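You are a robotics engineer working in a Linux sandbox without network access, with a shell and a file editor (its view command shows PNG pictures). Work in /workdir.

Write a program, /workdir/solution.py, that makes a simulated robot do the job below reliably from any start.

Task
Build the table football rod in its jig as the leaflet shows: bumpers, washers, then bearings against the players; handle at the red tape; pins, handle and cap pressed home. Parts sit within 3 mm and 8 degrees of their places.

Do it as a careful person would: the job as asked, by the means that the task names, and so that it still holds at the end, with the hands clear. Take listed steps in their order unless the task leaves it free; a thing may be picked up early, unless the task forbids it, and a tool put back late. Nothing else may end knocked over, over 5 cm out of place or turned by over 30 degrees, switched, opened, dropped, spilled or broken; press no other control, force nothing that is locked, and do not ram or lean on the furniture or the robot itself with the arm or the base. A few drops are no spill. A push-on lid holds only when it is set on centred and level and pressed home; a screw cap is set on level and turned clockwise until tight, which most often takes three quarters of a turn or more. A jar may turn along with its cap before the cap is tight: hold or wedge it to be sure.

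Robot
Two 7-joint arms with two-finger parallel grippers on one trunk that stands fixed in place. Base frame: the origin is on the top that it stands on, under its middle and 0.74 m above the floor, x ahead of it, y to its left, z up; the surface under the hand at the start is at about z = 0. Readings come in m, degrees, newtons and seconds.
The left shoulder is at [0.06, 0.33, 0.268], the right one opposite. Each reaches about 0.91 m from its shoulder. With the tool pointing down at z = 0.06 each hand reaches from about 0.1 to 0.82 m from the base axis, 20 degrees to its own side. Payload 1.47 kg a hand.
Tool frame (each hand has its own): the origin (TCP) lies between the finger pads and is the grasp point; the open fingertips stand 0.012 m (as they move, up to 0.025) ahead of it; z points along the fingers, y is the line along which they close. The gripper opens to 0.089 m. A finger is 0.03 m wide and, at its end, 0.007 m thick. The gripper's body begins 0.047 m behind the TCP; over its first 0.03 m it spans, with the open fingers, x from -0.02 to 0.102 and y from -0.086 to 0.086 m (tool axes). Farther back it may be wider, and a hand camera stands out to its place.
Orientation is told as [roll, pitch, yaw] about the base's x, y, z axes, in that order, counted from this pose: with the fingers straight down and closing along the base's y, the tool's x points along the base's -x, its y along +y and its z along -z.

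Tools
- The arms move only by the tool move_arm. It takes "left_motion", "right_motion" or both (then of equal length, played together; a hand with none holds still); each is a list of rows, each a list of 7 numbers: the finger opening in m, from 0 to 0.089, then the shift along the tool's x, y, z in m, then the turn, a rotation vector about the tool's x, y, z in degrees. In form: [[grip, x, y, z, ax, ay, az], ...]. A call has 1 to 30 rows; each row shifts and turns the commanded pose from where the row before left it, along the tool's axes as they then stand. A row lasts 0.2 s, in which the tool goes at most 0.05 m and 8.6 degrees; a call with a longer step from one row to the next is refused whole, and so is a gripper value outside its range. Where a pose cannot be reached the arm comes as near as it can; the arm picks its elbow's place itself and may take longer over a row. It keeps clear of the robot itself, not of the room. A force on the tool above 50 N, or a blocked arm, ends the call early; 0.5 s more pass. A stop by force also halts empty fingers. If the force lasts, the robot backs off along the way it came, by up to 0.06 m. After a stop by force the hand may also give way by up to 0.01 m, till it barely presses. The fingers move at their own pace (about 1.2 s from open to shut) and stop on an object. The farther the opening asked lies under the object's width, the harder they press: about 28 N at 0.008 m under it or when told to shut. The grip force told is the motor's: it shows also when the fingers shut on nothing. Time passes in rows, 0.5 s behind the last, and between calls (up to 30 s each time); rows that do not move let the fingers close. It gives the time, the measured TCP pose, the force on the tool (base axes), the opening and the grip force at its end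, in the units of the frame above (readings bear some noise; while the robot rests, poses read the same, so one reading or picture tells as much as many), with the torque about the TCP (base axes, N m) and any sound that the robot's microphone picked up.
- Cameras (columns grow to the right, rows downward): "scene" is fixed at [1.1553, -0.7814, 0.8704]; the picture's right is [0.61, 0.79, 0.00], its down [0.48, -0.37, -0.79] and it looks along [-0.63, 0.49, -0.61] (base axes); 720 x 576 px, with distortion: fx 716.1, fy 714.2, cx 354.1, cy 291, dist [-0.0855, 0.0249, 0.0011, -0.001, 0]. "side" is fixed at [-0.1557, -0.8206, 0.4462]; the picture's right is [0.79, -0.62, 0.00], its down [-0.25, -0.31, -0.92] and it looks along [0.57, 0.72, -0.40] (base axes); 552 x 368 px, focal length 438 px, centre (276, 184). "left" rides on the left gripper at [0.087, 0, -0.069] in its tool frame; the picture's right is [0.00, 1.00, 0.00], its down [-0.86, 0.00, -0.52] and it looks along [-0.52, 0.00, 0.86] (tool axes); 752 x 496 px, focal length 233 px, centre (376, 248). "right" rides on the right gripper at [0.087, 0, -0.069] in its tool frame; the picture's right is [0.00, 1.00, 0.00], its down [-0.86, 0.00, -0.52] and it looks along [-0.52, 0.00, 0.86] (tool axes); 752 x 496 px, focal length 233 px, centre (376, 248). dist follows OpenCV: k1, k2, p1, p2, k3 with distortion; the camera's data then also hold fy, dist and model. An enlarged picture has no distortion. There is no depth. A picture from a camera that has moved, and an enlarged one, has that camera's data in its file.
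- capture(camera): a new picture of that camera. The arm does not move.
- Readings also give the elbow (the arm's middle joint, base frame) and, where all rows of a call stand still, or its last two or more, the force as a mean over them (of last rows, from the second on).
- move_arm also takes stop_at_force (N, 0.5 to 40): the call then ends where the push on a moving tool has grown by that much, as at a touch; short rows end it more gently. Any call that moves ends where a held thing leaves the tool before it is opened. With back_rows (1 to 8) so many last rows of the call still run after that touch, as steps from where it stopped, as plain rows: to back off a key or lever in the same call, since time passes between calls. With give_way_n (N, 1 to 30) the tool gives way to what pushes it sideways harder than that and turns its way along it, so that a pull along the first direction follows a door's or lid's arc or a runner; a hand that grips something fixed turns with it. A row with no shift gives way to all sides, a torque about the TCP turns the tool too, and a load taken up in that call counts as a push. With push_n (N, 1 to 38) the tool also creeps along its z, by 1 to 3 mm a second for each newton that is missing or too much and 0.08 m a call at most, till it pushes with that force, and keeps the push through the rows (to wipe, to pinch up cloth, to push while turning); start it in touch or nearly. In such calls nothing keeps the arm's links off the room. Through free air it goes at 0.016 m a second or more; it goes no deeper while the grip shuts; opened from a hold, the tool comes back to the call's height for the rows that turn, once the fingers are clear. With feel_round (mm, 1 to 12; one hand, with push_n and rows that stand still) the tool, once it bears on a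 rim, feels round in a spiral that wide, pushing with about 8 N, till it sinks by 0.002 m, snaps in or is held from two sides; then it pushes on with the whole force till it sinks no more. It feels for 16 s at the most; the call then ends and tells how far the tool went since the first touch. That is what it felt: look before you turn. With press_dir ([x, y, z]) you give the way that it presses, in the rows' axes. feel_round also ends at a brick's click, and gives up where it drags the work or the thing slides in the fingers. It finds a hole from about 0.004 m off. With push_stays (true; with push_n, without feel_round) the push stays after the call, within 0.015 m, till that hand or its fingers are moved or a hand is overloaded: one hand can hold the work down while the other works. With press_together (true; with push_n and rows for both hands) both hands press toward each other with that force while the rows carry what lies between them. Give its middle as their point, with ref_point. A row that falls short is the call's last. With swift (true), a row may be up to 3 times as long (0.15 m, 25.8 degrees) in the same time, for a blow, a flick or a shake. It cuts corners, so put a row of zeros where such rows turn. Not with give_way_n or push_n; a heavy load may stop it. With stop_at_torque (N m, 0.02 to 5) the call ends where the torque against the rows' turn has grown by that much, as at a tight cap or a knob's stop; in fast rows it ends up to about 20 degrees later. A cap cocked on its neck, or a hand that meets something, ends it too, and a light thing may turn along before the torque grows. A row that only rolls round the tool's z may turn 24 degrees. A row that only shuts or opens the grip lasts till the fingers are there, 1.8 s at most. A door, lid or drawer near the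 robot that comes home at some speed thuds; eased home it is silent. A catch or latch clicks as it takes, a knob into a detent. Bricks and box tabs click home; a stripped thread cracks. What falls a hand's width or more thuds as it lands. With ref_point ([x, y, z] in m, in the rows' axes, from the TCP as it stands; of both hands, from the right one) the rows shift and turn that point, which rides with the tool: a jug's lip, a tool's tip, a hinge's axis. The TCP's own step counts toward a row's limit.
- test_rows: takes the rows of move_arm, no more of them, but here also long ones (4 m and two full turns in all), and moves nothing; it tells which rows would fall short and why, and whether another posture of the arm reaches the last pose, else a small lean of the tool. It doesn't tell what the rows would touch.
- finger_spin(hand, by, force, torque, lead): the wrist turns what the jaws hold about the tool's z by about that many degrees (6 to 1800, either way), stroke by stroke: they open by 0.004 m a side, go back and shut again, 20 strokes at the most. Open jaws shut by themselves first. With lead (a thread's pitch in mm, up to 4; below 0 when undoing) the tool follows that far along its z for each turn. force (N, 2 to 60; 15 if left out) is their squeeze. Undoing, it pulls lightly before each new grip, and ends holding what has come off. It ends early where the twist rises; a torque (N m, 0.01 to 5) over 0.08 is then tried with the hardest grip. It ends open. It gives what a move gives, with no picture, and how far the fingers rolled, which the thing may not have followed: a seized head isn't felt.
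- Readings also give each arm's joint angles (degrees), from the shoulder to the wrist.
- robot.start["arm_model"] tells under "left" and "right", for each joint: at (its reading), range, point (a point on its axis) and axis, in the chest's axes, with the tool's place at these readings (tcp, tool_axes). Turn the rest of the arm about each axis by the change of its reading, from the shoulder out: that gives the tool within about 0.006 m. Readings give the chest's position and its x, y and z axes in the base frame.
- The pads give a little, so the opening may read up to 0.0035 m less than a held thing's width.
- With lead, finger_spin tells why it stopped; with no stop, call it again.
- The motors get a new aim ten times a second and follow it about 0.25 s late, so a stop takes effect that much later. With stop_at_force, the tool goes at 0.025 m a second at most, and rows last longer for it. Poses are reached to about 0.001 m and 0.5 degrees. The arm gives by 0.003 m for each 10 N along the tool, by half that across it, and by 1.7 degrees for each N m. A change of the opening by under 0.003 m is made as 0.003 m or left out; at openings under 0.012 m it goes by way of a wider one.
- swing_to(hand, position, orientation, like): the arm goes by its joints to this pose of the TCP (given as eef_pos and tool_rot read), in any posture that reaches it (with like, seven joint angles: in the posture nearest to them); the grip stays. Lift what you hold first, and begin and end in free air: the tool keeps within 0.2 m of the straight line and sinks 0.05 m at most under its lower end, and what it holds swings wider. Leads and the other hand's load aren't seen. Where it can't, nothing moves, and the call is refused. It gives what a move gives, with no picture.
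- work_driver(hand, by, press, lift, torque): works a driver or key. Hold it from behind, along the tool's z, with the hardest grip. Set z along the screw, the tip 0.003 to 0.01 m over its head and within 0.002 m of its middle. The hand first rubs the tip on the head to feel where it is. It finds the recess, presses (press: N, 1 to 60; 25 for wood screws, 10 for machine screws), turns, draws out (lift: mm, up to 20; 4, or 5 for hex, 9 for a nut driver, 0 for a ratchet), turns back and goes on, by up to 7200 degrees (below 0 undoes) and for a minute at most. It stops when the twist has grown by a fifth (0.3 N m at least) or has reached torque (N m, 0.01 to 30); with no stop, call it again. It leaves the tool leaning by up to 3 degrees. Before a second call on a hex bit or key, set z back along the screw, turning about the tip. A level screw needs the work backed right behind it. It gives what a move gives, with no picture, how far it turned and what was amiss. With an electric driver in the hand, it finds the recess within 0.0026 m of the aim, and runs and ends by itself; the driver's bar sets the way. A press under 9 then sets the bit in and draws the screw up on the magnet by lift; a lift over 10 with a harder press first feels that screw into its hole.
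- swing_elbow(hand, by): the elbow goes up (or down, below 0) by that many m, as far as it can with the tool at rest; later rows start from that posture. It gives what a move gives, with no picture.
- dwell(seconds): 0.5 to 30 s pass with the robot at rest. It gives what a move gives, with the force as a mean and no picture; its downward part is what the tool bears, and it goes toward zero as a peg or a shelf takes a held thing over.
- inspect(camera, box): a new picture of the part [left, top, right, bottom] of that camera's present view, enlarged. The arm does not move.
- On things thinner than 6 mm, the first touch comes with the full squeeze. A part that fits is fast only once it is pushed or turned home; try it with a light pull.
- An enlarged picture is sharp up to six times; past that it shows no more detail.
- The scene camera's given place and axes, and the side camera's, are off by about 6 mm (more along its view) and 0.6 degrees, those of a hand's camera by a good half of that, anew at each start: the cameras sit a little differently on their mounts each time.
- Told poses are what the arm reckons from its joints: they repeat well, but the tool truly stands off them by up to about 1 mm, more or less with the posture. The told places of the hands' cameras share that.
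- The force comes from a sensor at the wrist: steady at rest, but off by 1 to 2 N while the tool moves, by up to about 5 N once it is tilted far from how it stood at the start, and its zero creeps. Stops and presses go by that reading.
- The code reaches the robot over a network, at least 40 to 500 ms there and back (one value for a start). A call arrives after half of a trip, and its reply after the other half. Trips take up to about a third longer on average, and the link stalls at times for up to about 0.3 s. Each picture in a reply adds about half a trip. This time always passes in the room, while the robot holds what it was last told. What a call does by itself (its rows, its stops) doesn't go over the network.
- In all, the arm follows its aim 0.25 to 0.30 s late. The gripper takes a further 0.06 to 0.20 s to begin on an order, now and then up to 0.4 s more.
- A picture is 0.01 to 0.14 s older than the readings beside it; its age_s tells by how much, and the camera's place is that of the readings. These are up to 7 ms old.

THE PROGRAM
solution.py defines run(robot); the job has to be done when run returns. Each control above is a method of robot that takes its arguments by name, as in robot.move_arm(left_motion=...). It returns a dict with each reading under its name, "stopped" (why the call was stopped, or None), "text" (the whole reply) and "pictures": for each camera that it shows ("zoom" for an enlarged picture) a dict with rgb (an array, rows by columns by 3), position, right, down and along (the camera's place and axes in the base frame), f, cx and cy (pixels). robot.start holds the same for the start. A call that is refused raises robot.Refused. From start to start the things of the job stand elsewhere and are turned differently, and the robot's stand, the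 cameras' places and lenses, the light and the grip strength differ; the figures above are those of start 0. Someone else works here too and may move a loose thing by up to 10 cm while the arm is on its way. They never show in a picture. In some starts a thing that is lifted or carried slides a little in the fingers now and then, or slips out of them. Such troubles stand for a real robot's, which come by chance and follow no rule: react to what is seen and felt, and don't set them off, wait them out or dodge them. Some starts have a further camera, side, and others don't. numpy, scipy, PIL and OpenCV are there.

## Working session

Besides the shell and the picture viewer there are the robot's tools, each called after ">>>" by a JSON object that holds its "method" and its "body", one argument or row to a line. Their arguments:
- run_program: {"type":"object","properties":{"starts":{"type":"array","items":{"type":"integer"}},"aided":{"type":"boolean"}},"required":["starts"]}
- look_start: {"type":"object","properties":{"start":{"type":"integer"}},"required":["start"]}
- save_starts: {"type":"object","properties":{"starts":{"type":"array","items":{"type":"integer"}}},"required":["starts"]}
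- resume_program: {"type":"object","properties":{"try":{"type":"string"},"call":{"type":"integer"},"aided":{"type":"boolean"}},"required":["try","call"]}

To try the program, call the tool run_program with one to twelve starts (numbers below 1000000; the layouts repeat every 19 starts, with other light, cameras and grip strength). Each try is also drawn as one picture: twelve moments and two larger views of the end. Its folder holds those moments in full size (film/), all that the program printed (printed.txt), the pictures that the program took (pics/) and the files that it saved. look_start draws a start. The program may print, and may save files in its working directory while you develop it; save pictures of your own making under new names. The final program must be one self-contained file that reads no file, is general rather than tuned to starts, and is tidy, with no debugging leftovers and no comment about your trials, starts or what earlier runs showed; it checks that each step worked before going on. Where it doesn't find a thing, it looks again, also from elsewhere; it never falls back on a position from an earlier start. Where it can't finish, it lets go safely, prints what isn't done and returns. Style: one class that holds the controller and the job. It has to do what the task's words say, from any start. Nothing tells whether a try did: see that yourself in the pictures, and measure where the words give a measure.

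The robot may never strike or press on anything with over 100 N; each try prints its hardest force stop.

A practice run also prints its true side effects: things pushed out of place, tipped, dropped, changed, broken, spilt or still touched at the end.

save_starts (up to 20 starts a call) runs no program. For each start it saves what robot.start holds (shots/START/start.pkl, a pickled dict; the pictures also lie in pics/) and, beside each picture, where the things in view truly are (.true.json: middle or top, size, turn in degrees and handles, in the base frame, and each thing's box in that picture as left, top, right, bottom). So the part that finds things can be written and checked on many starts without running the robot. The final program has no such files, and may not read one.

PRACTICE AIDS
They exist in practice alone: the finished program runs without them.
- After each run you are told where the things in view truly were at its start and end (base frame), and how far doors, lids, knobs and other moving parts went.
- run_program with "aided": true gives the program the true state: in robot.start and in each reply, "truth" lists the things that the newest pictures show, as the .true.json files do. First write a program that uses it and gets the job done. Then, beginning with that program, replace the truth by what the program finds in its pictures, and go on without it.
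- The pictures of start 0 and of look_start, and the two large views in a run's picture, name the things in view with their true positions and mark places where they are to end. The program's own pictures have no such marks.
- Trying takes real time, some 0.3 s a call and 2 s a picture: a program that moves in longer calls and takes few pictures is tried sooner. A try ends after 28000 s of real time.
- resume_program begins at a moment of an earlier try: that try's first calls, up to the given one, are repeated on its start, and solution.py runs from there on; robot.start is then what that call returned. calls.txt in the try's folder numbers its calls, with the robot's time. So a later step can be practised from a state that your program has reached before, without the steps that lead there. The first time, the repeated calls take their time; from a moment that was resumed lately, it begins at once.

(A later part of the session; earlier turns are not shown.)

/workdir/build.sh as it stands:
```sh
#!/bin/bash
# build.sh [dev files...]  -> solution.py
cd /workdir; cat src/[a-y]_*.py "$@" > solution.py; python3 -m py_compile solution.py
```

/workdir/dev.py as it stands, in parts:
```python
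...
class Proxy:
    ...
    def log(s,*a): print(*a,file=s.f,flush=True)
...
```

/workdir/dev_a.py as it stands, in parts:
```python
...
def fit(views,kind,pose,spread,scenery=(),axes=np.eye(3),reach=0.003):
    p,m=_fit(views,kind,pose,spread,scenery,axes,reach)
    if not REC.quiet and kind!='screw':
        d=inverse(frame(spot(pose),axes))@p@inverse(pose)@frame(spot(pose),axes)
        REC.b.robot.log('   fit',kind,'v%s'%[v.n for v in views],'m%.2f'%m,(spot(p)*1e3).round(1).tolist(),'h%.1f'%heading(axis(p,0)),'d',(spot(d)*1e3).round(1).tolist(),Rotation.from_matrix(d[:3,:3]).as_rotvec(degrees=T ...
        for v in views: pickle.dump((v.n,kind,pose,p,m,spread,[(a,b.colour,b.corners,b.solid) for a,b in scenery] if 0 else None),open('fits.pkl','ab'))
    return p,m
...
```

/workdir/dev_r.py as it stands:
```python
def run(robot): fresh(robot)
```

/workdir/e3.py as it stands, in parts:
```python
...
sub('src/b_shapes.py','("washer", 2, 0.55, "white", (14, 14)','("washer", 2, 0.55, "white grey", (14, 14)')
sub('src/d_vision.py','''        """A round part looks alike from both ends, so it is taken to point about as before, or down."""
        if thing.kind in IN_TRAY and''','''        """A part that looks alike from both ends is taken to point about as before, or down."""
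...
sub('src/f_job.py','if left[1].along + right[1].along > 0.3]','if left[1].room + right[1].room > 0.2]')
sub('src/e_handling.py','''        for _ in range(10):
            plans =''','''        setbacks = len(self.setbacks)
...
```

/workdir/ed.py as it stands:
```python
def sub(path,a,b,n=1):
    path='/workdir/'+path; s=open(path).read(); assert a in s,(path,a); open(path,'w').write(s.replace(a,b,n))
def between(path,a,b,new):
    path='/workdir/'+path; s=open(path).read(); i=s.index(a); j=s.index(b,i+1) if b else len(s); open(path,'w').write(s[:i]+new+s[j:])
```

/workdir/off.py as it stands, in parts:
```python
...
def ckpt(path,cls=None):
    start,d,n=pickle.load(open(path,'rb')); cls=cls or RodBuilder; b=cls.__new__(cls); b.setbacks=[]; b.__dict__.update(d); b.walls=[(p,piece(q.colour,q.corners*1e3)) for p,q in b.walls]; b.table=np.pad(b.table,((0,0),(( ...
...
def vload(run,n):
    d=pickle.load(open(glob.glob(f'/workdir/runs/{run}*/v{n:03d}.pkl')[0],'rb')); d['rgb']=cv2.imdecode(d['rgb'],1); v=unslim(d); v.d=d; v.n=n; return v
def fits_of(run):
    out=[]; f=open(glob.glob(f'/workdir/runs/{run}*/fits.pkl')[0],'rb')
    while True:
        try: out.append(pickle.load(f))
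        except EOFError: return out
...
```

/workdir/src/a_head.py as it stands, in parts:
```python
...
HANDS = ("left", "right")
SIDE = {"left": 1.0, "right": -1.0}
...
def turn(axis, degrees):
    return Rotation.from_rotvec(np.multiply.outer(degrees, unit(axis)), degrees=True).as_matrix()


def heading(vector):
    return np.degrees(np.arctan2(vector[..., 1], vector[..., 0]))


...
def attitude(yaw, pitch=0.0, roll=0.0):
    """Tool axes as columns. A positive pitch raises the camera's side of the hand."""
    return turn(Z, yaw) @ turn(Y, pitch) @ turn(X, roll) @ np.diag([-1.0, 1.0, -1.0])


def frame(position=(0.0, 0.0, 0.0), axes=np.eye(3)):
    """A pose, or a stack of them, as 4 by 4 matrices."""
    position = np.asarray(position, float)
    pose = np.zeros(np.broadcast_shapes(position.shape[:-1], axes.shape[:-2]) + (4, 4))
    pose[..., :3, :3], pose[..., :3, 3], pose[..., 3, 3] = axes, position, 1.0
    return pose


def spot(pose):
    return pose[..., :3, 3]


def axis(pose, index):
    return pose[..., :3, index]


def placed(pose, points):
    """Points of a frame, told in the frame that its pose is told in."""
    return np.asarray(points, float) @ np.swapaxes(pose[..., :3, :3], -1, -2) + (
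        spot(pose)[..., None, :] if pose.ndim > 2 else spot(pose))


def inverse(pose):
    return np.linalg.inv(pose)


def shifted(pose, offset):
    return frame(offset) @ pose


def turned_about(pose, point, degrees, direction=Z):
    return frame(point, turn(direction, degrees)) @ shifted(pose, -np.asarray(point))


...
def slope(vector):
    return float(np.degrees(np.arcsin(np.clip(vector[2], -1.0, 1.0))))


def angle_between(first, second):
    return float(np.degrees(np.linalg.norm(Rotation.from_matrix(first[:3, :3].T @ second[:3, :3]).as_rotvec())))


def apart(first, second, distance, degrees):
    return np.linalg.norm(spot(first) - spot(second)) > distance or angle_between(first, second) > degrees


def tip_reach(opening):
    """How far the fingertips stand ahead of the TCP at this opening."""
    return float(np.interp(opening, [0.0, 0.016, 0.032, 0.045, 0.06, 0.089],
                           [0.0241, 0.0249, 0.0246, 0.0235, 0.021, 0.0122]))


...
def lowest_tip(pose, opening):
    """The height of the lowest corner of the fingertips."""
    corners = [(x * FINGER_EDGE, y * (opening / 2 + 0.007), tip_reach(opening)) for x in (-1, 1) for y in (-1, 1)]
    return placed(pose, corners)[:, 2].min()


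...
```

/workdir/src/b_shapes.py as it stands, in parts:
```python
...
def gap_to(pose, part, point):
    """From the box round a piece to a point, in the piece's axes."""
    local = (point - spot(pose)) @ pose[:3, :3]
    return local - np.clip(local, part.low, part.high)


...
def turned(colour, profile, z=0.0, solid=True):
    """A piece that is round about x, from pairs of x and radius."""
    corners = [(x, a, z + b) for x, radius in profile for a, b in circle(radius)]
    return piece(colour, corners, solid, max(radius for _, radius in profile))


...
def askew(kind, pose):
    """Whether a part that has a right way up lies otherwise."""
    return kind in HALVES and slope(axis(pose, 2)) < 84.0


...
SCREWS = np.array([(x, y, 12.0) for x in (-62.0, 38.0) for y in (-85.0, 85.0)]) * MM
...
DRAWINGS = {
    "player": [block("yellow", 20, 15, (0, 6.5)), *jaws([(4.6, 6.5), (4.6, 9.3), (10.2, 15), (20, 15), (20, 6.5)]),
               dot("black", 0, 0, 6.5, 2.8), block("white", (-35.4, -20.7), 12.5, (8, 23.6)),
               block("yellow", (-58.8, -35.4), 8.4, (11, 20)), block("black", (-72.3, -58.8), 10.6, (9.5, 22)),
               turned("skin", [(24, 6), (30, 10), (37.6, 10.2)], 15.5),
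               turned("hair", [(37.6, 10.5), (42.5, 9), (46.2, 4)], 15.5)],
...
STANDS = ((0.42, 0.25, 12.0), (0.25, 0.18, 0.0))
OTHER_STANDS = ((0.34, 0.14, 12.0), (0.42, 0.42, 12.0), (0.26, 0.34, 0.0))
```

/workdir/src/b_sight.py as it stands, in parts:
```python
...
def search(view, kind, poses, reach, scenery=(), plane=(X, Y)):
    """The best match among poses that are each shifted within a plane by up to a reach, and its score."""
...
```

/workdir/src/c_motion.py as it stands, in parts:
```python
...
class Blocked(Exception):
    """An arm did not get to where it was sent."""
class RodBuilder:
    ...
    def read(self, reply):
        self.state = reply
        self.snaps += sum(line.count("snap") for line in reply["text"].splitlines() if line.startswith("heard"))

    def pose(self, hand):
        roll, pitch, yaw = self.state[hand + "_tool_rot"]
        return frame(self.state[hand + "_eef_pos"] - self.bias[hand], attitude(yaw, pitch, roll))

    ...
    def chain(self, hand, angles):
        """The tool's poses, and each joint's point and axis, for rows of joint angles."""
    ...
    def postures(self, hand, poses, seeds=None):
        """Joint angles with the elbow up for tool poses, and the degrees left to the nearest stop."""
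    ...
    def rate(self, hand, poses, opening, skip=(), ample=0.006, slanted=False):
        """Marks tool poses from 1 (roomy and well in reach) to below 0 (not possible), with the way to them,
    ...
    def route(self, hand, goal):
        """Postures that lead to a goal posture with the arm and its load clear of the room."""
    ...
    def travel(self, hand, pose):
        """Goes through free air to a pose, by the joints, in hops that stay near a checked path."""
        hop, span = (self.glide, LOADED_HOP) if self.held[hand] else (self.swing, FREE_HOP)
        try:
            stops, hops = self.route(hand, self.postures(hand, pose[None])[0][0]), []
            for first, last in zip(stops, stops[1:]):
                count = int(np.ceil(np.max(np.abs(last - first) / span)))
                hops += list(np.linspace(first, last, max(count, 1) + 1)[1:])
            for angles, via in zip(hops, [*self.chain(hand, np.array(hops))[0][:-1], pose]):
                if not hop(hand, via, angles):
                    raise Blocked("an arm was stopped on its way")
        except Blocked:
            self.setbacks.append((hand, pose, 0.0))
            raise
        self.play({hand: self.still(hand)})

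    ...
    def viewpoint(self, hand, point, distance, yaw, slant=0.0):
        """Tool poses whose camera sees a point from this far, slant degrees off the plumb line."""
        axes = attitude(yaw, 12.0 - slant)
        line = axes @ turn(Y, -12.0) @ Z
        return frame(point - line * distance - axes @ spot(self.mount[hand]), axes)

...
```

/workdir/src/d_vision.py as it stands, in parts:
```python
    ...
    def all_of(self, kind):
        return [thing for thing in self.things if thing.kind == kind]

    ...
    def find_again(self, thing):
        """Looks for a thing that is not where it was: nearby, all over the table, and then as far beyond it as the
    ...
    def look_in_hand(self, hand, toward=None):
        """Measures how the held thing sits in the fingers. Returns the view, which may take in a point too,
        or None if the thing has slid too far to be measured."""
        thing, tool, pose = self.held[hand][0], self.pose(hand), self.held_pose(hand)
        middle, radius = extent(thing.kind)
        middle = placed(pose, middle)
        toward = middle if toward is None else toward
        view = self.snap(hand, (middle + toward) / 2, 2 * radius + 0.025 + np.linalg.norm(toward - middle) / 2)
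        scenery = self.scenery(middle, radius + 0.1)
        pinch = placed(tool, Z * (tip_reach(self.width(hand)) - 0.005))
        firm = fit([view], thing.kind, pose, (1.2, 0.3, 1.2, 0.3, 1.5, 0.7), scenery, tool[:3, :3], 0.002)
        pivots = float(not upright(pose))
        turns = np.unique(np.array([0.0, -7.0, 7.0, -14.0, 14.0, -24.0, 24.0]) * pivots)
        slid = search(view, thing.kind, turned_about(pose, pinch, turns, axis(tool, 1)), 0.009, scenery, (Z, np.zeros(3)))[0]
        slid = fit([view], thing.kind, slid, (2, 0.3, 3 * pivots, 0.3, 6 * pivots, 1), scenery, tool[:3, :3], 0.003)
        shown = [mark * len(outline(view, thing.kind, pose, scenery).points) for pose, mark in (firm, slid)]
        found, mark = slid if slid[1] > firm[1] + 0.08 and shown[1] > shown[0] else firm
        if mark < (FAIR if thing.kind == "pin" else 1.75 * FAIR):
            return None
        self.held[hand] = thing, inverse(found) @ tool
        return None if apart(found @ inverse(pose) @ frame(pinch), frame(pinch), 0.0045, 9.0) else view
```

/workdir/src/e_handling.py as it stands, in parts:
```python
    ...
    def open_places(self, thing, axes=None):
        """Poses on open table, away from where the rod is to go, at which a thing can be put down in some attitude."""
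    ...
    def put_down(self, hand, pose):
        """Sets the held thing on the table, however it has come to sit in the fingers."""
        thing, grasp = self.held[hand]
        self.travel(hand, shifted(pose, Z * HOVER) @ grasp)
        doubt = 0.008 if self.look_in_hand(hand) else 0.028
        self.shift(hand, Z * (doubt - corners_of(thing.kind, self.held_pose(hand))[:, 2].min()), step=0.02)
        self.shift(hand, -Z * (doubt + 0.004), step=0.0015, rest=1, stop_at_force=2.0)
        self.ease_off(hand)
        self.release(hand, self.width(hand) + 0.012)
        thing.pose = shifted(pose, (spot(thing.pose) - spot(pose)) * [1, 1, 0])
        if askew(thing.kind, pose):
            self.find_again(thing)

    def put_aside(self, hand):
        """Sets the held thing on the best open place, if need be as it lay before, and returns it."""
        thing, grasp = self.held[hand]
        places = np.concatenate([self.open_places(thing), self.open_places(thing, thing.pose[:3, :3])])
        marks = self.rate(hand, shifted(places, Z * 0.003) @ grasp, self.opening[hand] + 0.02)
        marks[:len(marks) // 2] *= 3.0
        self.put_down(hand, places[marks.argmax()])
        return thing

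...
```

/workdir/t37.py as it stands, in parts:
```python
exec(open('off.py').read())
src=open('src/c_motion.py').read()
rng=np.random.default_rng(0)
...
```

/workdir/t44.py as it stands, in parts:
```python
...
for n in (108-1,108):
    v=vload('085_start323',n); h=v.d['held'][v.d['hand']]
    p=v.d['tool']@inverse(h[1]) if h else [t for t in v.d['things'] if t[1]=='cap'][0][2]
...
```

View /workdir/pics/m0.png

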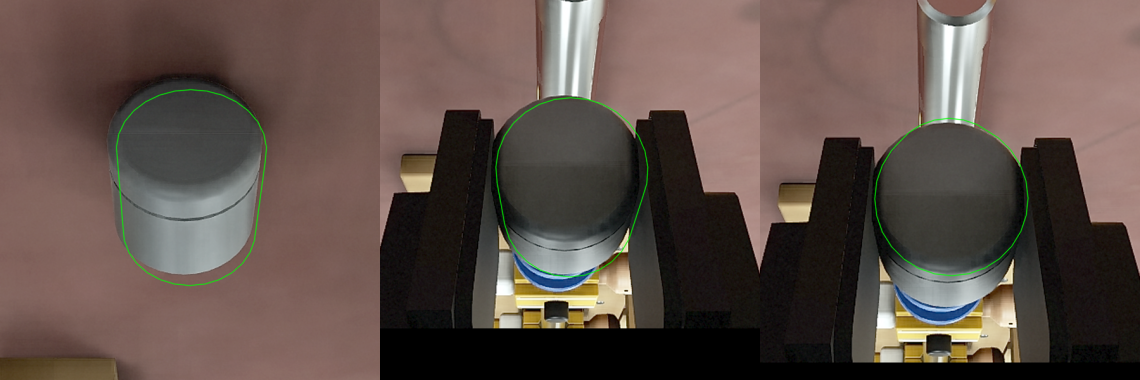

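```bash
cd /workdir && cat > t42.py <<'E'
exec(open('off.py').read())
import re
def scen(v,skip):
    return [(p,part) for n,k,p in v.d['things'] if n not in skip for part in DRAWINGS[k]]
PROF=[[(-10.8,11.1),(10.8,11.1)],[(-10.8,9.3),(-10.2,10.5),(-8.8,11.1),(10.8,11.1)],[(-10.8,8.3),(-10,10.2),(-8,11.1),(10.8,11.1)],[(-11.3,8.3),(-10.5,10.2),(-8.5,11.1),(10.8,11.1)]]
for f in sorted(glob.glob('runs/085*/log.txt'))+sorted(glob.glob('runs/081_start3[13]*/log.txt')):
    L=open(f).read().split('\n'); run=f.split('/')[1]; c=0
    for i,l in enumerate(L):
        if l.startswith('  INHAND cap') and c<3:
            c+=1; n=int(re.search(r'v\[(\d+)\]',L[i-1]).group(1)); v=vload(run,n); h=v.d['hand']; name,g=v.d['held'][h]
            if c==1 and '081' in run: continue
            tool=v.d['tool']; pose=tool@inverse(g); sc=[x for x in scen(v,[name]) if np.linalg.norm(gap_to(x[0],x[1],spot(pose)))<.12]
            out=[]
            for pr in PROF:
                DRAWINGS['cap']=[turned('grey',pr)]
                p,m=fit([v],'cap',pose,(1.2,.3,1.2,.3,1.5,.7),sc,tool[:3,:3],.002)
                pinch=placed(tool,Z*(tip_reach(v.d['width'])-.005))
                s=search(v,'cap',turned_about(pose,pinch,np.array([0,-7.,7,-14,14,-24,24]),axis(tool,1)),.009,sc,(Z,np.zeros(3)))[0]
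                s,ms=fit([v],'cap',s,(2,.3,3,.3,6,1),sc,tool[:3,:3],.003)
                out.append('%.2f %4.1f %4.1f (%+.2f %2.0f) |'%(m,*((spot(p)-spot(pose))@pose[:3,:3]*1e3)[[0,2]],ms-m,angle_between(s,pose)))
            print(run[-3:],n,h[0],*out)
E
python3 t42.py | cut -c1-150 | head -40
```

```text
323 106 r 0.91  1.5 -0.7 (-0.02  8) | 0.91 -0.4  0.6 (-0.02  6) | 0.89 -1.1  1.1 (+0.01  4) | 0.90 -0.3  0.5 (+0.01  7) |
323 108 l 0.48 -0.1 -0.1 (+0.08 26) | 0.42 -0.5 -0.6 (+0.10 16) | 0.41 -0.7 -0.9 (+0.09 16) | 0.42 -0.6 -0.7 (+0.13 26) |
325 102 r 0.92  0.6 -0.4 (+0.00  0) | 0.90 -1.3  0.8 (+0.02  5) | 0.91 -2.1  1.3 (+0.01  3) | 0.90 -1.4  0.9 (+0.02  3) |
325 103 r 0.95 -0.1  0.2 (-0.01  5) | 0.90 -1.6  0.7 (+0.04  5) | 0.80 -1.9  0.5 (+0.13  8) | 0.90 -1.6  0.7 (+0.05  6) |
326 98 r 0.92  1.1 -0.6 (+0.01  7) | 0.91 -0.8  0.7 (+0.02  7) | 0.88 -1.6  1.2 (+0.03  7) | 0.89 -0.8  0.7 (+0.04  8) |
326 100 r 0.96  0.0  0.5 (-0.00  5) | 0.96  0.3  0.7 (+0.01  1) | 0.95  0.3  0.7 (+0.02  1) | 0.95  0.4  0.8 (-0.00  4) |
326 101 r 0.94  0.3 -0.4 (+0.01  3) | 0.93  0.6  0.4 (-0.01  2) | 0.91  0.5  0.7 (+0.02 18) | 0.92  0.6  0.6 (+0.01 11) |
328 114 r 0.90  1.0 -0.5 (+0.01  6) | 0.90 -0.8  0.8 (+0.01  5) | 0.88 -1.6  1.4 (+0.03  5) | 0.89 -0.9  0.8 (+0.02  2) |
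328 115 r 0.90  0.3 -0.1 (+0.00  7) | 0.87 -1.2  0.6 (+0.04  3) | 0.81 -1.7  0.7 (+0.07  1) | 0.87 -1.3  0.7 (+0.03  9) |
329 119 r 0.94  0.7 -0.4 (+0.01  7) | 0.94 -1.2  1.0 (+0.00  7) | 0.91 -2.0  1.5 (+0.02  7) | 0.92 -1.1  0.9 (+0.00  1) |
329 121 l 0.79 -0.1 -0.0 (+0.01  2) | 0.74 -1.6  0.3 (+0.04  8) | 0.64 -1.9  0.3 (+0.14  9) | 0.74 -1.7  0.3 (+0.07 12) |
329 122 l 0.91 -0.2  0.2 (-0.01  7) | 0.87 -1.7  0.3 (+0.04  8) | 0.80 -2.2  0.2 (+0.10 18) | 0.87 -1.9  0.3 (+0.03 13) |
336 115 r 0.94 -0.8 -0.9 (-0.42 24) | 0.91  0.5  1.1 (-0.30 17) | 0.90  1.0  1.9 (-0.16 18) | 0.90  0.6  1.3 (-0.29 20) |
336 117 l 0.57 -0.8  0.2 (-0.03 15) | 0.54 -1.7 -0.2 (+0.03 12) | 0.47 -1.7 -0.7 (+0.18 23) | 0.50 -1.7 -0.4 (+0.16 23) |
336 118 l 0.86 -0.3 -0.1 (+0.03  2) | 0.87 -1.4 -0.3 (-0.16 37) | 0.84 -1.8 -0.5 (+0.02  5) | 0.85 -1.6 -0.4 (+0.02  4) |
313 171 l 0.65 -1.0  0.3 (-0.13 14) | 0.58 -1.7 -0.1 (+0.05 12) | 0.51 -1.8 -0.5 (+0.11 13) | 0.54 -1.8 -0.3 (+0.07 13) |
313 172 l 0.92 -0.8 -0.0 (+0.01  1) | 0.90 -2.1 -0.1 (+0.02  7) | 0.89 -2.6 -0.1 (+0.03  8) | 0.91 -2.3 -0.1 (+0.01  7) |
317 107 l 0.60 -0.8  0.1 (-0.10 22) | 0.55 -1.7 -0.3 (+0.02 20) | 0.51 -2.0 -0.6 (+0.04 14) | 0.56 -1.9 -0.3 (-0.02 14) |
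317 108 l 0.91 -0.9  0.1 (+0.01  1) | 0.89 -2.2  0.0 (+0.03  7) | 0.89 -2.8 -0.0 (+0.04  9) | 0.91 -2.5  0.0 (+0.01  8) |
331 112 l 0.57 -1.2  0.3 (-0.05 11) | 0.50 -2.1 -0.0 (+0.03 12) | 0.40 -2.2 -0.5 (+0.13 13) | 0.45 -2.0 -0.3 (+0.05 13) |
331 113 l 0.91 -1.0 -0.0 (-0.00  5) | 0.90 -2.3 -0.1 (+0.00 11) | 0.86 -2.9 -0.1 (+0.05 10) | 0.89 -2.6 -0.1 (+0.03  9) |
335 102 l 0.58 -0.5  0.5 (+0.00 25) | 0.47 -1.0 -0.1 (+0.04 25) | 0.45 -1.2 -0.3 (+0.02 24) | 0.45 -1.1 -0.2 (+0.02 25) |
335 103 l 0.93 -0.6  0.3 (-0.04  3) | 0.91 -1.9  0.2 (+0.01  9) | 0.89 -2.5  0.2 (+0.00 16) | 0.89 -2.1  0.2 (-0.00 13) |
```

```bash
cd /workdir && python3 - <<'E'
from ed import *
sub('src/d_vision.py','''        found, mark = slid if slid[1] > firm[1] + 0.08 and shown[1] > shown[0] else firm
''','''        margin = 0.08 + (thing.kind != "pin") * angle_between(slid[0], pose) / 200
        found, mark = slid if slid[1] > firm[1] + margin and shown[1] > shown[0] else firm
''')
sub('src/e_handling.py','''        """Sets the held thing on the best open place, if need be as it lay before, and returns it."""
        thing, grasp = self.held[hand]
        places = np.concatenate([self.open_places(thing), self.open_places(thing, thing.pose[:3, :3])])
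        marks = self.rate(hand, shifted(places, Z * 0.003) @ grasp, self.opening[hand] + 0.02)
        marks[:len(marks) // 2] *= 3.0
        self.put_down(hand, places[marks.argmax()])
''','''        """Sets the held thing on the best open place, if need be as it lay before or at a tilt, and returns it."""
        thing, grasp = self.held[hand]
        lying = self.open_places(thing)
        tilted = lying[0] @ grasp @ frame(axes=turn(Y, np.array([20.0, -20.0, 40.0, -40.0]))) @ inverse(grasp)
        places = np.concatenate([lying] + [self.open_places(thing, pose[:3, :3]) for pose in (thing.pose, *tilted)])
        marks = self.rate(hand, shifted(places, Z * 0.003) @ grasp, self.opening[hand] + 0.02)
        marks *= np.repeat([1.0, 0.33, 0.1, 0.1, 0.05, 0.05], len(lying))
        self.put_down(hand, places[marks.argmax()])
''')
sub('src/e_handling.py','''        if askew(thing.kind, pose):
            self.find_again(thing)''','''        if askew(thing.kind, pose) or 10.0 < abs(slope(axis(pose, 0))) < 80.0:
            self.find_again(thing)''')
sub('src/c_motion.py','''            stops, hops = self.route(hand, self.postures(hand, pose[None])[0][0]), []
''','''            goal = self.postures(hand, pose[None])[0]
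            if apart(self.chain(hand, goal)[0][0], pose, 0.02, 10.0):
                raise Blocked("a pose is out of reach")
            stops, hops = self.route(hand, goal[0]), []
''')
E
cat > t48.py <<'E'
exec(open('off.py').read())
b=ckpt('runs/085_start323/end.pkl'); cap=b.all_of('cap')[0]
F=[f for f in fits_of('085_start323') if f[0]==108]; v=vload('085_start323',108)
cap.pose=[t for t in v.d['things'] if t[1]=='cap'][0][2]
b.held['left']=(cap,inverse(F[-1][3])@v.d['tool']); b.opening['left']=.014
def pd(h,p):
    t=p@b.held[h][1]; print((spot(p)*1e3).round(),slope(axis(p,0)),axis(t,2).round(2),b.rate(h,t[None],.034),lowest_tip(t,.022))
b.put_down=pd; t0=time.time(); b.put_aside('left'); print(time.time()-t0)
# fixed poses must be reachable
for s in (0,):
    for ahead,aside,pitch in STANDS+OTHER_STANDS:
        print([b.postures(h,frame([ahead,SIDE[h]*aside,.3],attitude(180.,pitch))[None])[1].round() for h in HANDS],end=' ')
print()
for f in ('085_start323','085_start329','085_start328','081_start327'):
    b=ckpt(f'runs/{f}/end.pkl'); jig=b.all_of('jig')[0]; out=[]
    for h in HANDS:
        for along,yaw,slant,d in ((0,180,0,.22),(1,90,25,.2),(-1,90,-10,.2),(0,180,30,.27),(-1,270,25,.2),(1,270,-10,.2)):
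            p=b.viewpoint(h,placed(jig.pose,SCREWS.mean(0)+Y*along*SCREWS[:,1].max()),d,yaw,slant); out.append(int(b.postures(h,p[None])[1][0]))
    print(f,out)
E
python3 t48.py
```

```text
[440.   0.  14.] -19.99920798483926 [ 0.   -0.59 -0.81] [1.] 0.008586898143178374
0.6475555896759033
[array([44.]), array([44.])] [array([37.]), array([37.])] [array([41.]), array([41.])] [array([44.]), array([44.])] [array([33.]), array([33.])] 
085_start323 [45, 48, 37, 76, 29, 16, 20, 38, 21, 55, 28, 19]
085_start329 [35, 40, 30, 67, 32, 17, 28, 36, 19, 61, 34, 24]
085_start328 [55, 57, 45, 69, 25, 15, 12, 31, 24, 50, 22, 14]
081_start327 [26, 33, 23, 60, 37, 19, 37, 32, 17, 69, 42, 31]
```

```bash
cd /workdir && ./build.sh dev.py dev_a.py dev_r.py && grep -B25 "STEP pin 1 False" runs/085_start323/log.txt | grep -v "swing<\|inspect\|travel<\|settle" | sed 's/play<move_all<//; s/STOP stopped in/STOP/' | cut -c1-170 | tail -16
```

```text
477 630s move<glide<travel  R p[271.5, -166.8, 118.0] r[-38.8, 22.0, -86.3] F[-0.4, -0.1, 0.1] w11.5/24   
479 632s move<glide<travel  R p[256.9, -136.7, 120.8] r[-38.1, 7.1, -83.6] F[0.1, 0.3, 0.3] w11.5/24   
481 635s move<glide<travel  R p[235.2, -89.6, 102.7] r[-30.9, -10.4, -81.3] F[0.1, 0.1, -0.2] w11.5/23   
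483 638s move<glide<travel  R p[198.5, -35.3, 87.5] r[-17.3, -21.0, -83.4] F[0.0, 0.0, -0.2] w11.5/24   
484 640s move<glide<travel  R p[139.1, 21.8, 76.0] r[-0.5, -22.9, -88.6] F[-0.2, 0.1, 0.2] w11.5/24   
   pic 52
   fit pin v[52] m0.75 [139.7, 15.2, 55.9] h-89.8 d [0.2, -0.1, 0.1] [0.0, -0.4, 0.0]
   fit pin v[52] m0.79 [139.7, 13.4, 55.0] h-89.9 d [-0.9, -0.1, 1.5] [0.0, -1.1, 0.1]
  INHAND pin ok [ 0.2 -0.1  0.1] 0.4
488 643s move<shift<put_down  R p[139.7, 20.9, 34.6] r[-0.5, -22.9, -88.6] F[0.2, 0.3, -0.1] w11.5/24   
489 645s move<shift<put_down {'stop_at_force': 2.0} R p[139.5, 21.5, 28.4] r[-0.5, -22.9, -88.6] F[0.0, -0.2, 0.5] w11.5/24  STOP row 7 (right hand): the force on the too
490 646s move<ease_off<put_down  R p[139.5, 21.5, 28.4] r[-0.5, -22.9, -88.6] F[-0.1, -0.1, 0.4] w11.5/24   
491 647s play<set_grip<release<put_down<put_aside  R p[139.6, 21.6, 28.5] r[-0.5, -22.8, -88.6] F[0.0, 0.4, 0.4] w23.4/0   
492 648s move<shift<release  R p[139.5, 21.2, 43.8] r[-0.5, -22.8, -88.6] F[0.1, -0.2, 0.0] w23.4/0   
493 648s move<shift<release  R p[139.6, 21.6, 79.0] r[-0.4, -22.7, -88.6] F[0.2, 0.0, -0.2] w23.4/0   
STEP pin 1 False snaps 0
```

>>> {"method": "run_program", "body": {
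  "starts": [333,334,338,339,340,341]
}}

```text
start 333: the program ran to its end; ended at 2095 s after 1416 calls; force stops 0; side effects: none; picture: runs/086_start333/film.png
truly, at the start (base frame, m): football player middle [0.416, 0.122, 0.013], turned -87.0 degrees; player chest middle [0.58, 0.147, 0.007], turned -87.0 degrees; football player middle [0.43, 0.225, 0.013], turned -88.0 degrees; player chest middle [0.266, 0.162, 0.007], turned -13.0 degrees; football player middle [0.332, 0.311, 0.013], turned -77.0 degrees; player chest middle [0.425, 0.0, 0.007], turned 19.0 degrees; player rod middle [0.188, -0.12, 0.022], turned 90.0 degrees; rod bumper middle [0.405, -0.32, 0.019], turned 90.0 degrees; rod bumper middle [0.473, -0.32, 0.019], turned 90.0 degrees; rod washer middle [0.405, -0.368, 0.021], turned 90.0 degrees; rod washer middle [0.473, -0.368, 0.021], turned 90.0 degrees; rod bearing middle [0.405, -0.416, 0.025], turned -126.0 degrees; rod bearing middle [0.473, -0.416, 0.025], turned -126.0 degrees; end cap middle [0.473, -0.489, 0.017], turned -90.0 degrees; push pin middle [0.222, -0.015, 0.004], turned 60.0 degrees; push pin middle [0.258, -0.35, 0.004], turned -26.0 degrees
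truly, at the end (base frame, m): football player middle [0.297, -0.29, 0.043], turned -90.0 degrees; player chest middle [0.309, 0.049, 0.053], turned -90.0 degrees; football player middle [0.296, -0.12, 0.043], turned -90.0 degrees; player chest middle [0.31, -0.121, 0.053], turned -90.0 degrees; football player middle [0.295, 0.049, 0.043], turned -90.0 degrees; player chest middle [0.311, -0.29, 0.053], turned 90.0 degrees; player rod middle [0.31, -0.121, 0.045], turned -180.0 degrees; rod bumper middle [0.311, -0.322, 0.045], turned -180.0 degrees; rod bumper middle [0.309, 0.081, 0.045], turned -180.0 degrees; rod washer middle [0.311, -0.336, 0.045], turned -180.0 degrees; rod washer middle [0.309, 0.094, 0.045], turned -180.0 degrees; rod bearing middle [0.309, 0.111, 0.045], turned -180.0 degrees; rod bearing middle [0.311, -0.352, 0.045], turned -180.0 degrees; end cap middle [0.309, 0.314, 0.045], turned -180.0 degrees; push pin middle [0.31, -0.12, 0.052], turned 47.0 degrees; push pin middle [0.311, -0.29, 0.051], turned 11.0 degrees
All parts are on their seats and pressed, but 4 of 5 push fits were heard to snap.

start 334: the program ran to its end; ended at 2297 s after 1586 calls; force stops 0; side effects: none; picture: runs/086_start334/film.png
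truly, at the start (base frame, m): football player middle [0.422, 0.166, 0.014], turned -74.0 degrees; player chest middle [0.546, 0.219, 0.007], turned -90.0 degrees; football player middle [0.259, 0.271, 0.013], turned 28.0 degrees; player chest middle [0.455, 0.08, 0.007], turned 128.0 degrees; football player middle [0.443, 0.28, 0.013], turned -86.0 degrees; player chest middle [0.456, -0.097, 0.007], turned -18.0 degrees; player rod middle [0.188, -0.07, 0.022], turned 90.0 degrees; rod bumper middle [0.405, -0.27, 0.019], turned 90.0 degrees; rod bumper middle [0.473, -0.27, 0.019], turned 90.0 degrees; rod washer middle [0.405, -0.318, 0.021], turned 90.0 degrees; rod washer middle [0.473, -0.318, 0.021], turned 90.0 degrees; rod bearing middle [0.405, -0.366, 0.025], turned -126.0 degrees; rod bearing middle [0.473, -0.366, 0.025], turned -126.0 degrees; end cap middle [0.473, -0.439, 0.017], turned -90.0 degrees; push pin middle [0.224, -0.177, 0.004], turned -62.0 degrees; push pin middle [0.231, 0.152, 0.004], turned 22.0 degrees
truly, at the end (base frame, m): football player middle [0.296, -0.241, 0.043], turned -90.0 degrees; player chest middle [0.31, -0.071, 0.053], turned -90.0 degrees; football player middle [0.296, 0.099, 0.043], turned -90.0 degrees; player chest middle [0.311, -0.24, 0.053], turned 90.0 degrees; football player middle [0.296, -0.071, 0.043], turned -90.0 degrees; player chest middle [0.31, 0.099, 0.053], turned 90.0 degrees; player rod middle [0.31, -0.071, 0.045], turned 180.0 degrees; rod bumper middle [0.31, -0.272, 0.045], turned 180.0 degrees; rod bumper middle [0.31, 0.13, 0.045], turned -180.0 degrees; rod washer middle [0.31, 0.144, 0.045], turned 180.0 degrees; rod washer middle [0.31, -0.286, 0.045], turned 180.0 degrees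; rod bearing middle [0.31, -0.302, 0.045], turned 180.0 degrees; rod bearing middle [0.31, 0.16, 0.045], turned 180.0 degrees; end cap middle [0.31, 0.364, 0.045], turned -180.0 degrees; push pin middle [0.31, 0.099, 0.052], turned -53.0 degrees; push pin middle [0.31, -0.241, 0.051], turned 46.0 degrees
chest 2 Lost
All parts are on their seats and pressed, but 4 of 5 push fits were heard to snap.

start 338: the program ran to its end; ended at 2199 s after 1521 calls; force stops 0; side effects: none; picture: runs/086_start338/film.png
truly, at the start (base frame, m): football player middle [0.272, 0.237, 0.013], turned 34.0 degrees; player chest middle [0.478, 0.426, 0.007], turned 166.0 degrees; football player middle [0.412, 0.262, 0.013], turned 113.0 degrees; player chest middle [0.399, 0.178, 0.007], turned -93.0 degrees; football player middle [0.377, 0.362, 0.013], turned -95.0 degrees; player chest middle [0.424, -0.038, 0.007], turned 162.0 degrees; player rod middle [0.188, -0.07, 0.022], turned 90.0 degrees; rod bumper middle [0.405, -0.27, 0.019], turned 90.0 degrees; rod bumper middle [0.473, -0.27, 0.019], turned 90.0 degrees; rod washer middle [0.405, -0.318, 0.021], turned 90.0 degrees; rod washer middle [0.473, -0.318, 0.021], turned 90.0 degrees; rod bearing middle [0.405, -0.366, 0.025], turned -126.0 degrees; rod bearing middle [0.473, -0.366, 0.025], turned -126.0 degrees; end cap middle [0.473, -0.439, 0.017], turned -90.0 degrees; push pin middle [0.227, 0.023, 0.004], turned -97.0 degrees; push pin middle [0.222, -0.252, 0.004], turned -109.0 degrees
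truly, at the end (base frame, m): football player middle [0.296, -0.071, 0.043], turned -90.0 degrees; player chest middle [0.311, 0.099, 0.053], turned 90.0 degrees; football player middle [0.297, 0.099, 0.043], turned -90.0 degrees; player chest middle [0.31, -0.07, 0.053], turned -90.0 degrees; football player middle [0.296, -0.241, 0.043], turned -90.0 degrees; player chest middle [0.31, -0.24, 0.053], turned 90.0 degrees; player rod middle [0.31, -0.071, 0.045], turned 0.0 degrees; rod bumper middle [0.31, -0.272, 0.045], turned 0.0 degrees; rod bumper middle [0.31, 0.13, 0.045], turned 180.0 degrees; rod washer middle [0.31, 0.144, 0.045], turned 180.0 degrees; rod washer middle [0.31, -0.286, 0.045], turned 0.0 degrees; rod bearing middle [0.31, 0.16, 0.045], turned 0.0 degrees; rod bearing middle [0.31, -0.302, 0.045], turned 0.0 degrees; end cap middle [0.311, 0.363, 0.045], turned 0.0 degrees; push pin middle [0.311, 0.099, 0.052], turned 26.0 degrees; push pin middle [0.31, -0.241, 0.051], turned 45.0 degrees
room for the players Lost
rod again
chest 3 Lost
pin 2 Lost
All parts are on their seats and pressed, but 4 of 5 push fits were heard to snap.

start 339: the program ran to its end; ended at 2152 s after 1358 calls; force stops 0; side effects: none; picture: runs/086_start339/film.png
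truly, at the start (base frame, m): football player middle [0.412, 0.203, 0.013], turned 90.0 degrees; player chest middle [0.295, 0.187, 0.007], turned -29.0 degrees; football player middle [0.401, 0.28, 0.013], turned -97.0 degrees; player chest middle [0.414, -0.025, 0.007], turned 17.0 degrees; football player middle [0.406, 0.356, 0.013], turned -94.0 degrees; player chest middle [0.528, 0.197, 0.007], turned -154.0 degrees; player rod middle [0.188, -0.07, 0.022], turned 90.0 degrees; rod bumper middle [0.405, -0.27, 0.019], turned 90.0 degrees; rod bumper middle [0.473, -0.27, 0.019], turned 90.0 degrees; rod washer middle [0.405, -0.318, 0.021], turned 90.0 degrees; rod washer middle [0.473, -0.318, 0.021], turned 90.0 degrees; rod bearing middle [0.405, -0.366, 0.025], turned -126.0 degrees; rod bearing middle [0.473, -0.366, 0.025], turned -126.0 degrees; end cap middle [0.473, -0.439, 0.017], turned -90.0 degrees; push pin middle [0.383, -0.109, 0.004], turned 88.0 degrees; push pin middle [0.418, 0.039, 0.004], turned 138.0 degrees
truly, at the end (base frame, m): football player middle [0.297, -0.241, 0.043], turned -90.0 degrees; player chest middle [0.309, 0.099, 0.053], turned -90.0 degrees; football player middle [0.296, -0.071, 0.043], turned -90.0 degrees; player chest middle [0.31, -0.071, 0.053], turned 91.0 degrees; football player middle [0.295, 0.099, 0.043], turned -90.0 degrees; player chest middle [0.311, -0.24, 0.053], turned -90.0 degrees; player rod middle [0.31, -0.071, 0.045], turned -180.0 degrees; rod bumper middle [0.311, -0.273, 0.045], turned -180.0 degrees; rod bumper middle [0.309, 0.13, 0.045], turned -180.0 degrees; rod washer middle [0.309, 0.144, 0.045], turned -180.0 degrees; rod washer middle [0.311, -0.286, 0.045], turned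 -180.0 degrees; rod bearing middle [0.311, -0.303, 0.045], turned -180.0 degrees; rod bearing middle [0.309, 0.16, 0.045], turned -180.0 degrees; end cap middle [0.308, 0.364, 0.045], turned -3.0 degrees; push pin middle [0.309, 0.099, 0.051], turned -59.0 degrees; push pin middle [0.311, -0.241, 0.051], turned 45.0 degrees
All parts are on their seats and pressed, but 4 of 5 push fits were heard to snap.

start 340: the program ran to its end; ended at 509 s after 281 calls; force stops 0; side effects: none; picture: runs/086_start340/film.png
truly, at the start (base frame, m): football player middle [0.445, 0.199, 0.013], turned -75.0 degrees; player chest middle [0.411, 0.031, 0.007], turned -120.0 degrees; football player middle [0.472, 0.293, 0.013], turned -85.0 degrees; player chest middle [0.32, 0.182, 0.007], turned -57.0 degrees; football player middle [0.296, 0.301, 0.013], turned 27.0 degrees; player chest middle [0.453, -0.088, 0.007], turned 150.0 degrees; player rod middle [0.188, -0.07, 0.022], turned 90.0 degrees; rod bumper middle [0.405, -0.27, 0.019], turned 90.0 degrees; rod bumper middle [0.473, -0.27, 0.019], turned 90.0 degrees; rod washer middle [0.405, -0.318, 0.021], turned 90.0 degrees; rod washer middle [0.473, -0.318, 0.021], turned 90.0 degrees; rod bearing middle [0.405, -0.366, 0.025], turned -126.0 degrees; rod bearing middle [0.473, -0.366, 0.025], turned -126.0 degrees; end cap middle [0.473, -0.439, 0.017], turned -90.0 degrees; push pin middle [0.136, -0.152, 0.004], turned 20.0 degrees; push pin middle [0.353, -0.466, 0.004], turned 48.0 degrees
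truly, at the end (base frame, m): football player middle [0.297, 0.101, 0.043], turned -90.0 degrees; player chest middle [0.411, 0.031, 0.007], turned -120.0 degrees; football player middle [0.296, -0.24, 0.043], turned -90.0 degrees; player chest middle [0.4, 0.381, 0.007], turned -89.0 degrees; football player middle [0.297, -0.07, 0.043], turned -90.0 degrees; player chest middle [0.453, -0.088, 0.007], turned 150.0 degrees; player rod middle [0.188, -0.07, 0.022], turned 90.0 degrees; rod bumper middle [0.405, -0.27, 0.019], turned 90.0 degrees; rod bumper middle [0.473, -0.27, 0.019], turned 90.0 degrees; rod washer middle [0.405, -0.318, 0.021], turned 90.0 degrees; rod washer middle [0.473, -0.318, 0.021], turned 90.0 degrees; rod bearing middle [0.405, -0.366, 0.025], turned -126.0 degrees; rod bearing middle [0.473, -0.366, 0.025], turned -126.0 degrees; end cap middle [0.473, -0.439, 0.017], turned -90.0 degrees; push pin middle [0.136, -0.152, 0.004], turned 20.0 degrees; push pin middle [0.353, -0.466, 0.004], turned 48.0 degrees
Stopped: the rod is out of reach. Not done: rod, chest 1, chest 2, chest 3, pin 1, pin 2, pin 3, bumpers, washers, bearings, handle and cap, last look

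start 341: the program ran to its end; ended at 1871 s after 1234 calls; force stops 0; side effects: none; picture: runs/086_start341/film.png
truly, at the start (base frame, m): football player middle [0.353, 0.146, 0.013], turned -105.0 degrees; player chest middle [0.087, -0.039, 0.007], turned 104.0 degrees; football player middle [0.368, 0.221, 0.013], turned -91.0 degrees; player chest middle [0.426, 0.021, 0.007], turned 23.0 degrees; football player middle [0.532, 0.272, 0.013], turned -115.0 degrees; player chest middle [0.139, 0.066, 0.007], turned -88.0 degrees; player rod middle [0.188, -0.12, 0.022], turned 90.0 degrees; rod bumper middle [0.405, -0.32, 0.019], turned 90.0 degrees; rod bumper middle [0.473, -0.32, 0.019], turned 90.0 degrees; rod washer middle [0.405, -0.368, 0.021], turned 90.0 degrees; rod washer middle [0.473, -0.368, 0.021], turned 90.0 degrees; rod bearing middle [0.405, -0.416, 0.025], turned -126.0 degrees; rod bearing middle [0.473, -0.416, 0.025], turned -126.0 degrees; end cap middle [0.473, -0.489, 0.017], turned -90.0 degrees; push pin middle [0.154, -0.131, 0.004], turned 162.0 degrees; push pin middle [0.25, -0.443, 0.004], turned 90.0 degrees
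truly, at the end (base frame, m): football player middle [0.296, -0.121, 0.043], turned -90.0 degrees; player chest middle [0.31, 0.049, 0.053], turned 90.0 degrees; football player middle [0.297, -0.291, 0.043], turned -90.0 degrees; player chest middle [0.311, -0.291, 0.053], turned 90.0 degrees; football player middle [0.295, 0.049, 0.043], turned -90.0 degrees; player chest middle [0.31, -0.12, 0.053], turned -90.0 degrees; player rod middle [0.31, -0.121, 0.045], turned 0.0 degrees; rod bumper middle [0.309, 0.08, 0.045], turned 0.0 degrees; rod bumper middle [0.31, -0.323, 0.045], turned 0.0 degrees; rod washer middle [0.311, -0.336, 0.045], turned 0.0 degrees; rod washer middle [0.309, 0.094, 0.045], turned 0.0 degrees; rod bearing middle [0.311, -0.353, 0.045], turned 0.0 degrees; rod bearing middle [0.309, 0.11, 0.045], turned 0.0 degrees; end cap middle [0.308, 0.313, 0.045], turned 0.0 degrees; push pin middle [0.311, -0.291, 0.051], turned 44.0 degrees; push pin middle [0.309, 0.049, 0.051], turned -61.0 degrees
All parts are on their seats and pressed, but 4 of 5 push fits were heard to snap.
```

```bash
cd /workdir; grep "DETECT\|STEP\|CHECKPOINT ck_rod\|fit markings" runs/086_start340/log.txt | cut -c1-170 | tail -36; cat > t49.py <<'E'
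exec(open('off.py').read())
b=ckpt('runs/086_start340/end.pkl')
for t in b.things: print(t.name,(spot(t.pose)*1e3).round().tolist(),round(heading(axis(t.pose,0))),end='; ')
print(len(b.setbacks))
E
python3 t49.py
```

```text
  DETECT jig [([314, -56, 0], 0, 0.42)]
  DETECT leaflet [([509, -76, 0], 0, 0.66)]
  DETECT tray [([439, -385, 0], 0, 0.55)]
  DETECT rod [([190, -68, 22], 90, 0.55)]
  DETECT player [([484, 295, 0], 5, 0.54), ([288, 314, 0], 117, 0.52), ([458, 203, 0], 14, 0.49)]
  DETECT chest [([410, 32, 0], 151, 0.52), ([319, 183, 0], -147, 0.41), ([451, -88, 0], -120, 0.36)]
  DETECT pin block [([410, -144, 0], 0, 0.53)]
  DETECT rest [([187, -359, 0], 0, 0.52), ([188, 220, 0], 1, 0.47)]
  DETECT dish [([521, 377, 0], 24, 0.87)]
  DETECT bearing [([472, -364, 26], 90, 0.64), ([404, -365, 26], 89, 0.58)]
  DETECT handle [([404, -463, 21], -90, 0.71)]
  DETECT bumper [([473, -268, 19], -91, 0.81), ([405, -269, 19], -90, 0.63)]
  DETECT washer [([473, -317, 20], -90, 0.78), ([405, -317, 20], -89, 0.65)]
  DETECT cap [([472, -437, 17], 89, 0.63)]
  DETECT pin [([123, -156, 6], 18, 0.73), ([319, -342, 6], 29, 0.71), ([343, -475, 6], 48, 0.68)]
STEP room for the players True snaps 0
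STEP player 1 True snaps 0
STEP player 2 True snaps 0
STEP player 3 True snaps 0
STEP room at the ends True snaps 0
STEP room for the rod True snaps 0
CHECKPOINT ck_rod 257
   fit markings v[34, 35, 36] m0.80 [189.6, -68.9, 22.0] h89.8 d [-0.7, 0.2, -0.0] [-10.6, 0.0, 0.1]
   fit markings v[34, 35, 36] m0.80 [189.6, -68.9, 22.0] h89.8 d [3.3, 0.2, -0.0] [-10.4, 0.0, 0.1]
   fit markings v[34, 35, 36] m0.39 [189.7, -64.9, 22.0] h89.8 d [-0.7, 0.1, -0.0] [-11.2, 0.0, 0.1]
   fit markings v[34, 35, 36] m0.81 [189.7, -68.9, 22.0] h89.8 d [-0.7, 0.1, -0.0] [2.7, -0.0, 0.0]
   fit markings v[34, 35, 36] m0.78 [189.5, -68.9, 22.0] h89.8 d [3.3, 0.3, -0.0] [4.7, -0.0, 0.1]
   fit markings v[34, 35, 36] m0.40 [190.0, -64.3, 22.0] h89.8 d [-0.0, -0.2, -0.0] [-5.8, 0.0, 0.0]
   fit markings v[34, 35, 36] m0.75 [190.1, -68.9, 22.0] h89.8 d [-0.6, -0.3, -0.0] [12.6, -0.0, -0.0]
   fit markings v[34, 35, 36] m0.75 [190.1, -68.9, 22.0] h89.8 d [3.4, -0.3, -0.0] [12.8, -0.0, -0.0]
   fit markings v[34, 35, 36] m0.42 [190.1, -65.0, 22.0] h89.7 d [-0.8, -0.3, -0.0] [13.4, -0.0, -0.0]
jig 1 [309.0, -69.0, 0.0] 0; leaflet 1 [509.0, -76.0, 0.0] 0; tray 1 [439.0, -385.0, 0.0] 0; rod 1 [190.0, -69.0, 22.0] 90; player 1 [309.0, -239.0, 30.0] 0; player 2 [310.0, -70.0, 30.0] -1; player 3 [310.0, 101.0, 30.0] 0; chest 1 [410.0, 32.0, -0.0] -29; chest 2 [400.0, 381.0, 0.0] 0; chest 3 [451.0, -88.0, 0.0] 60; pin block 1 [410.0, -144.0, 0.0] 0; rest 1 [187.0, -359.0, 0.0] 0; rest 2 [188.0, 220.0, 0.0] 1; dish 1 [521.0, 377.0, 0.0] 24; bearing 1 [472.0, -364.0, 26.0] 90; bearing 2 [404.0, -365.0, 26.0] 89; handle 1 [404.0, -463.0, 21.0] 90; bumper 1 [473.0, -268.0, 19.0] 89; bumper 2 [405.0, -269.0, 19.0] 90; washer 1 [473.0, -317.0, 20.0] 90; washer 2 [405.0, -317.0, 20.0] 91; cap 1 [472.0, -437.0,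 17.0] -91; pin 1 [123.0, -156.0, 6.0] 18; pin 2 [433.0, 108.0, 6.0] 60; pin 3 [343.0, -475.0, 6.0] 48; 0
```

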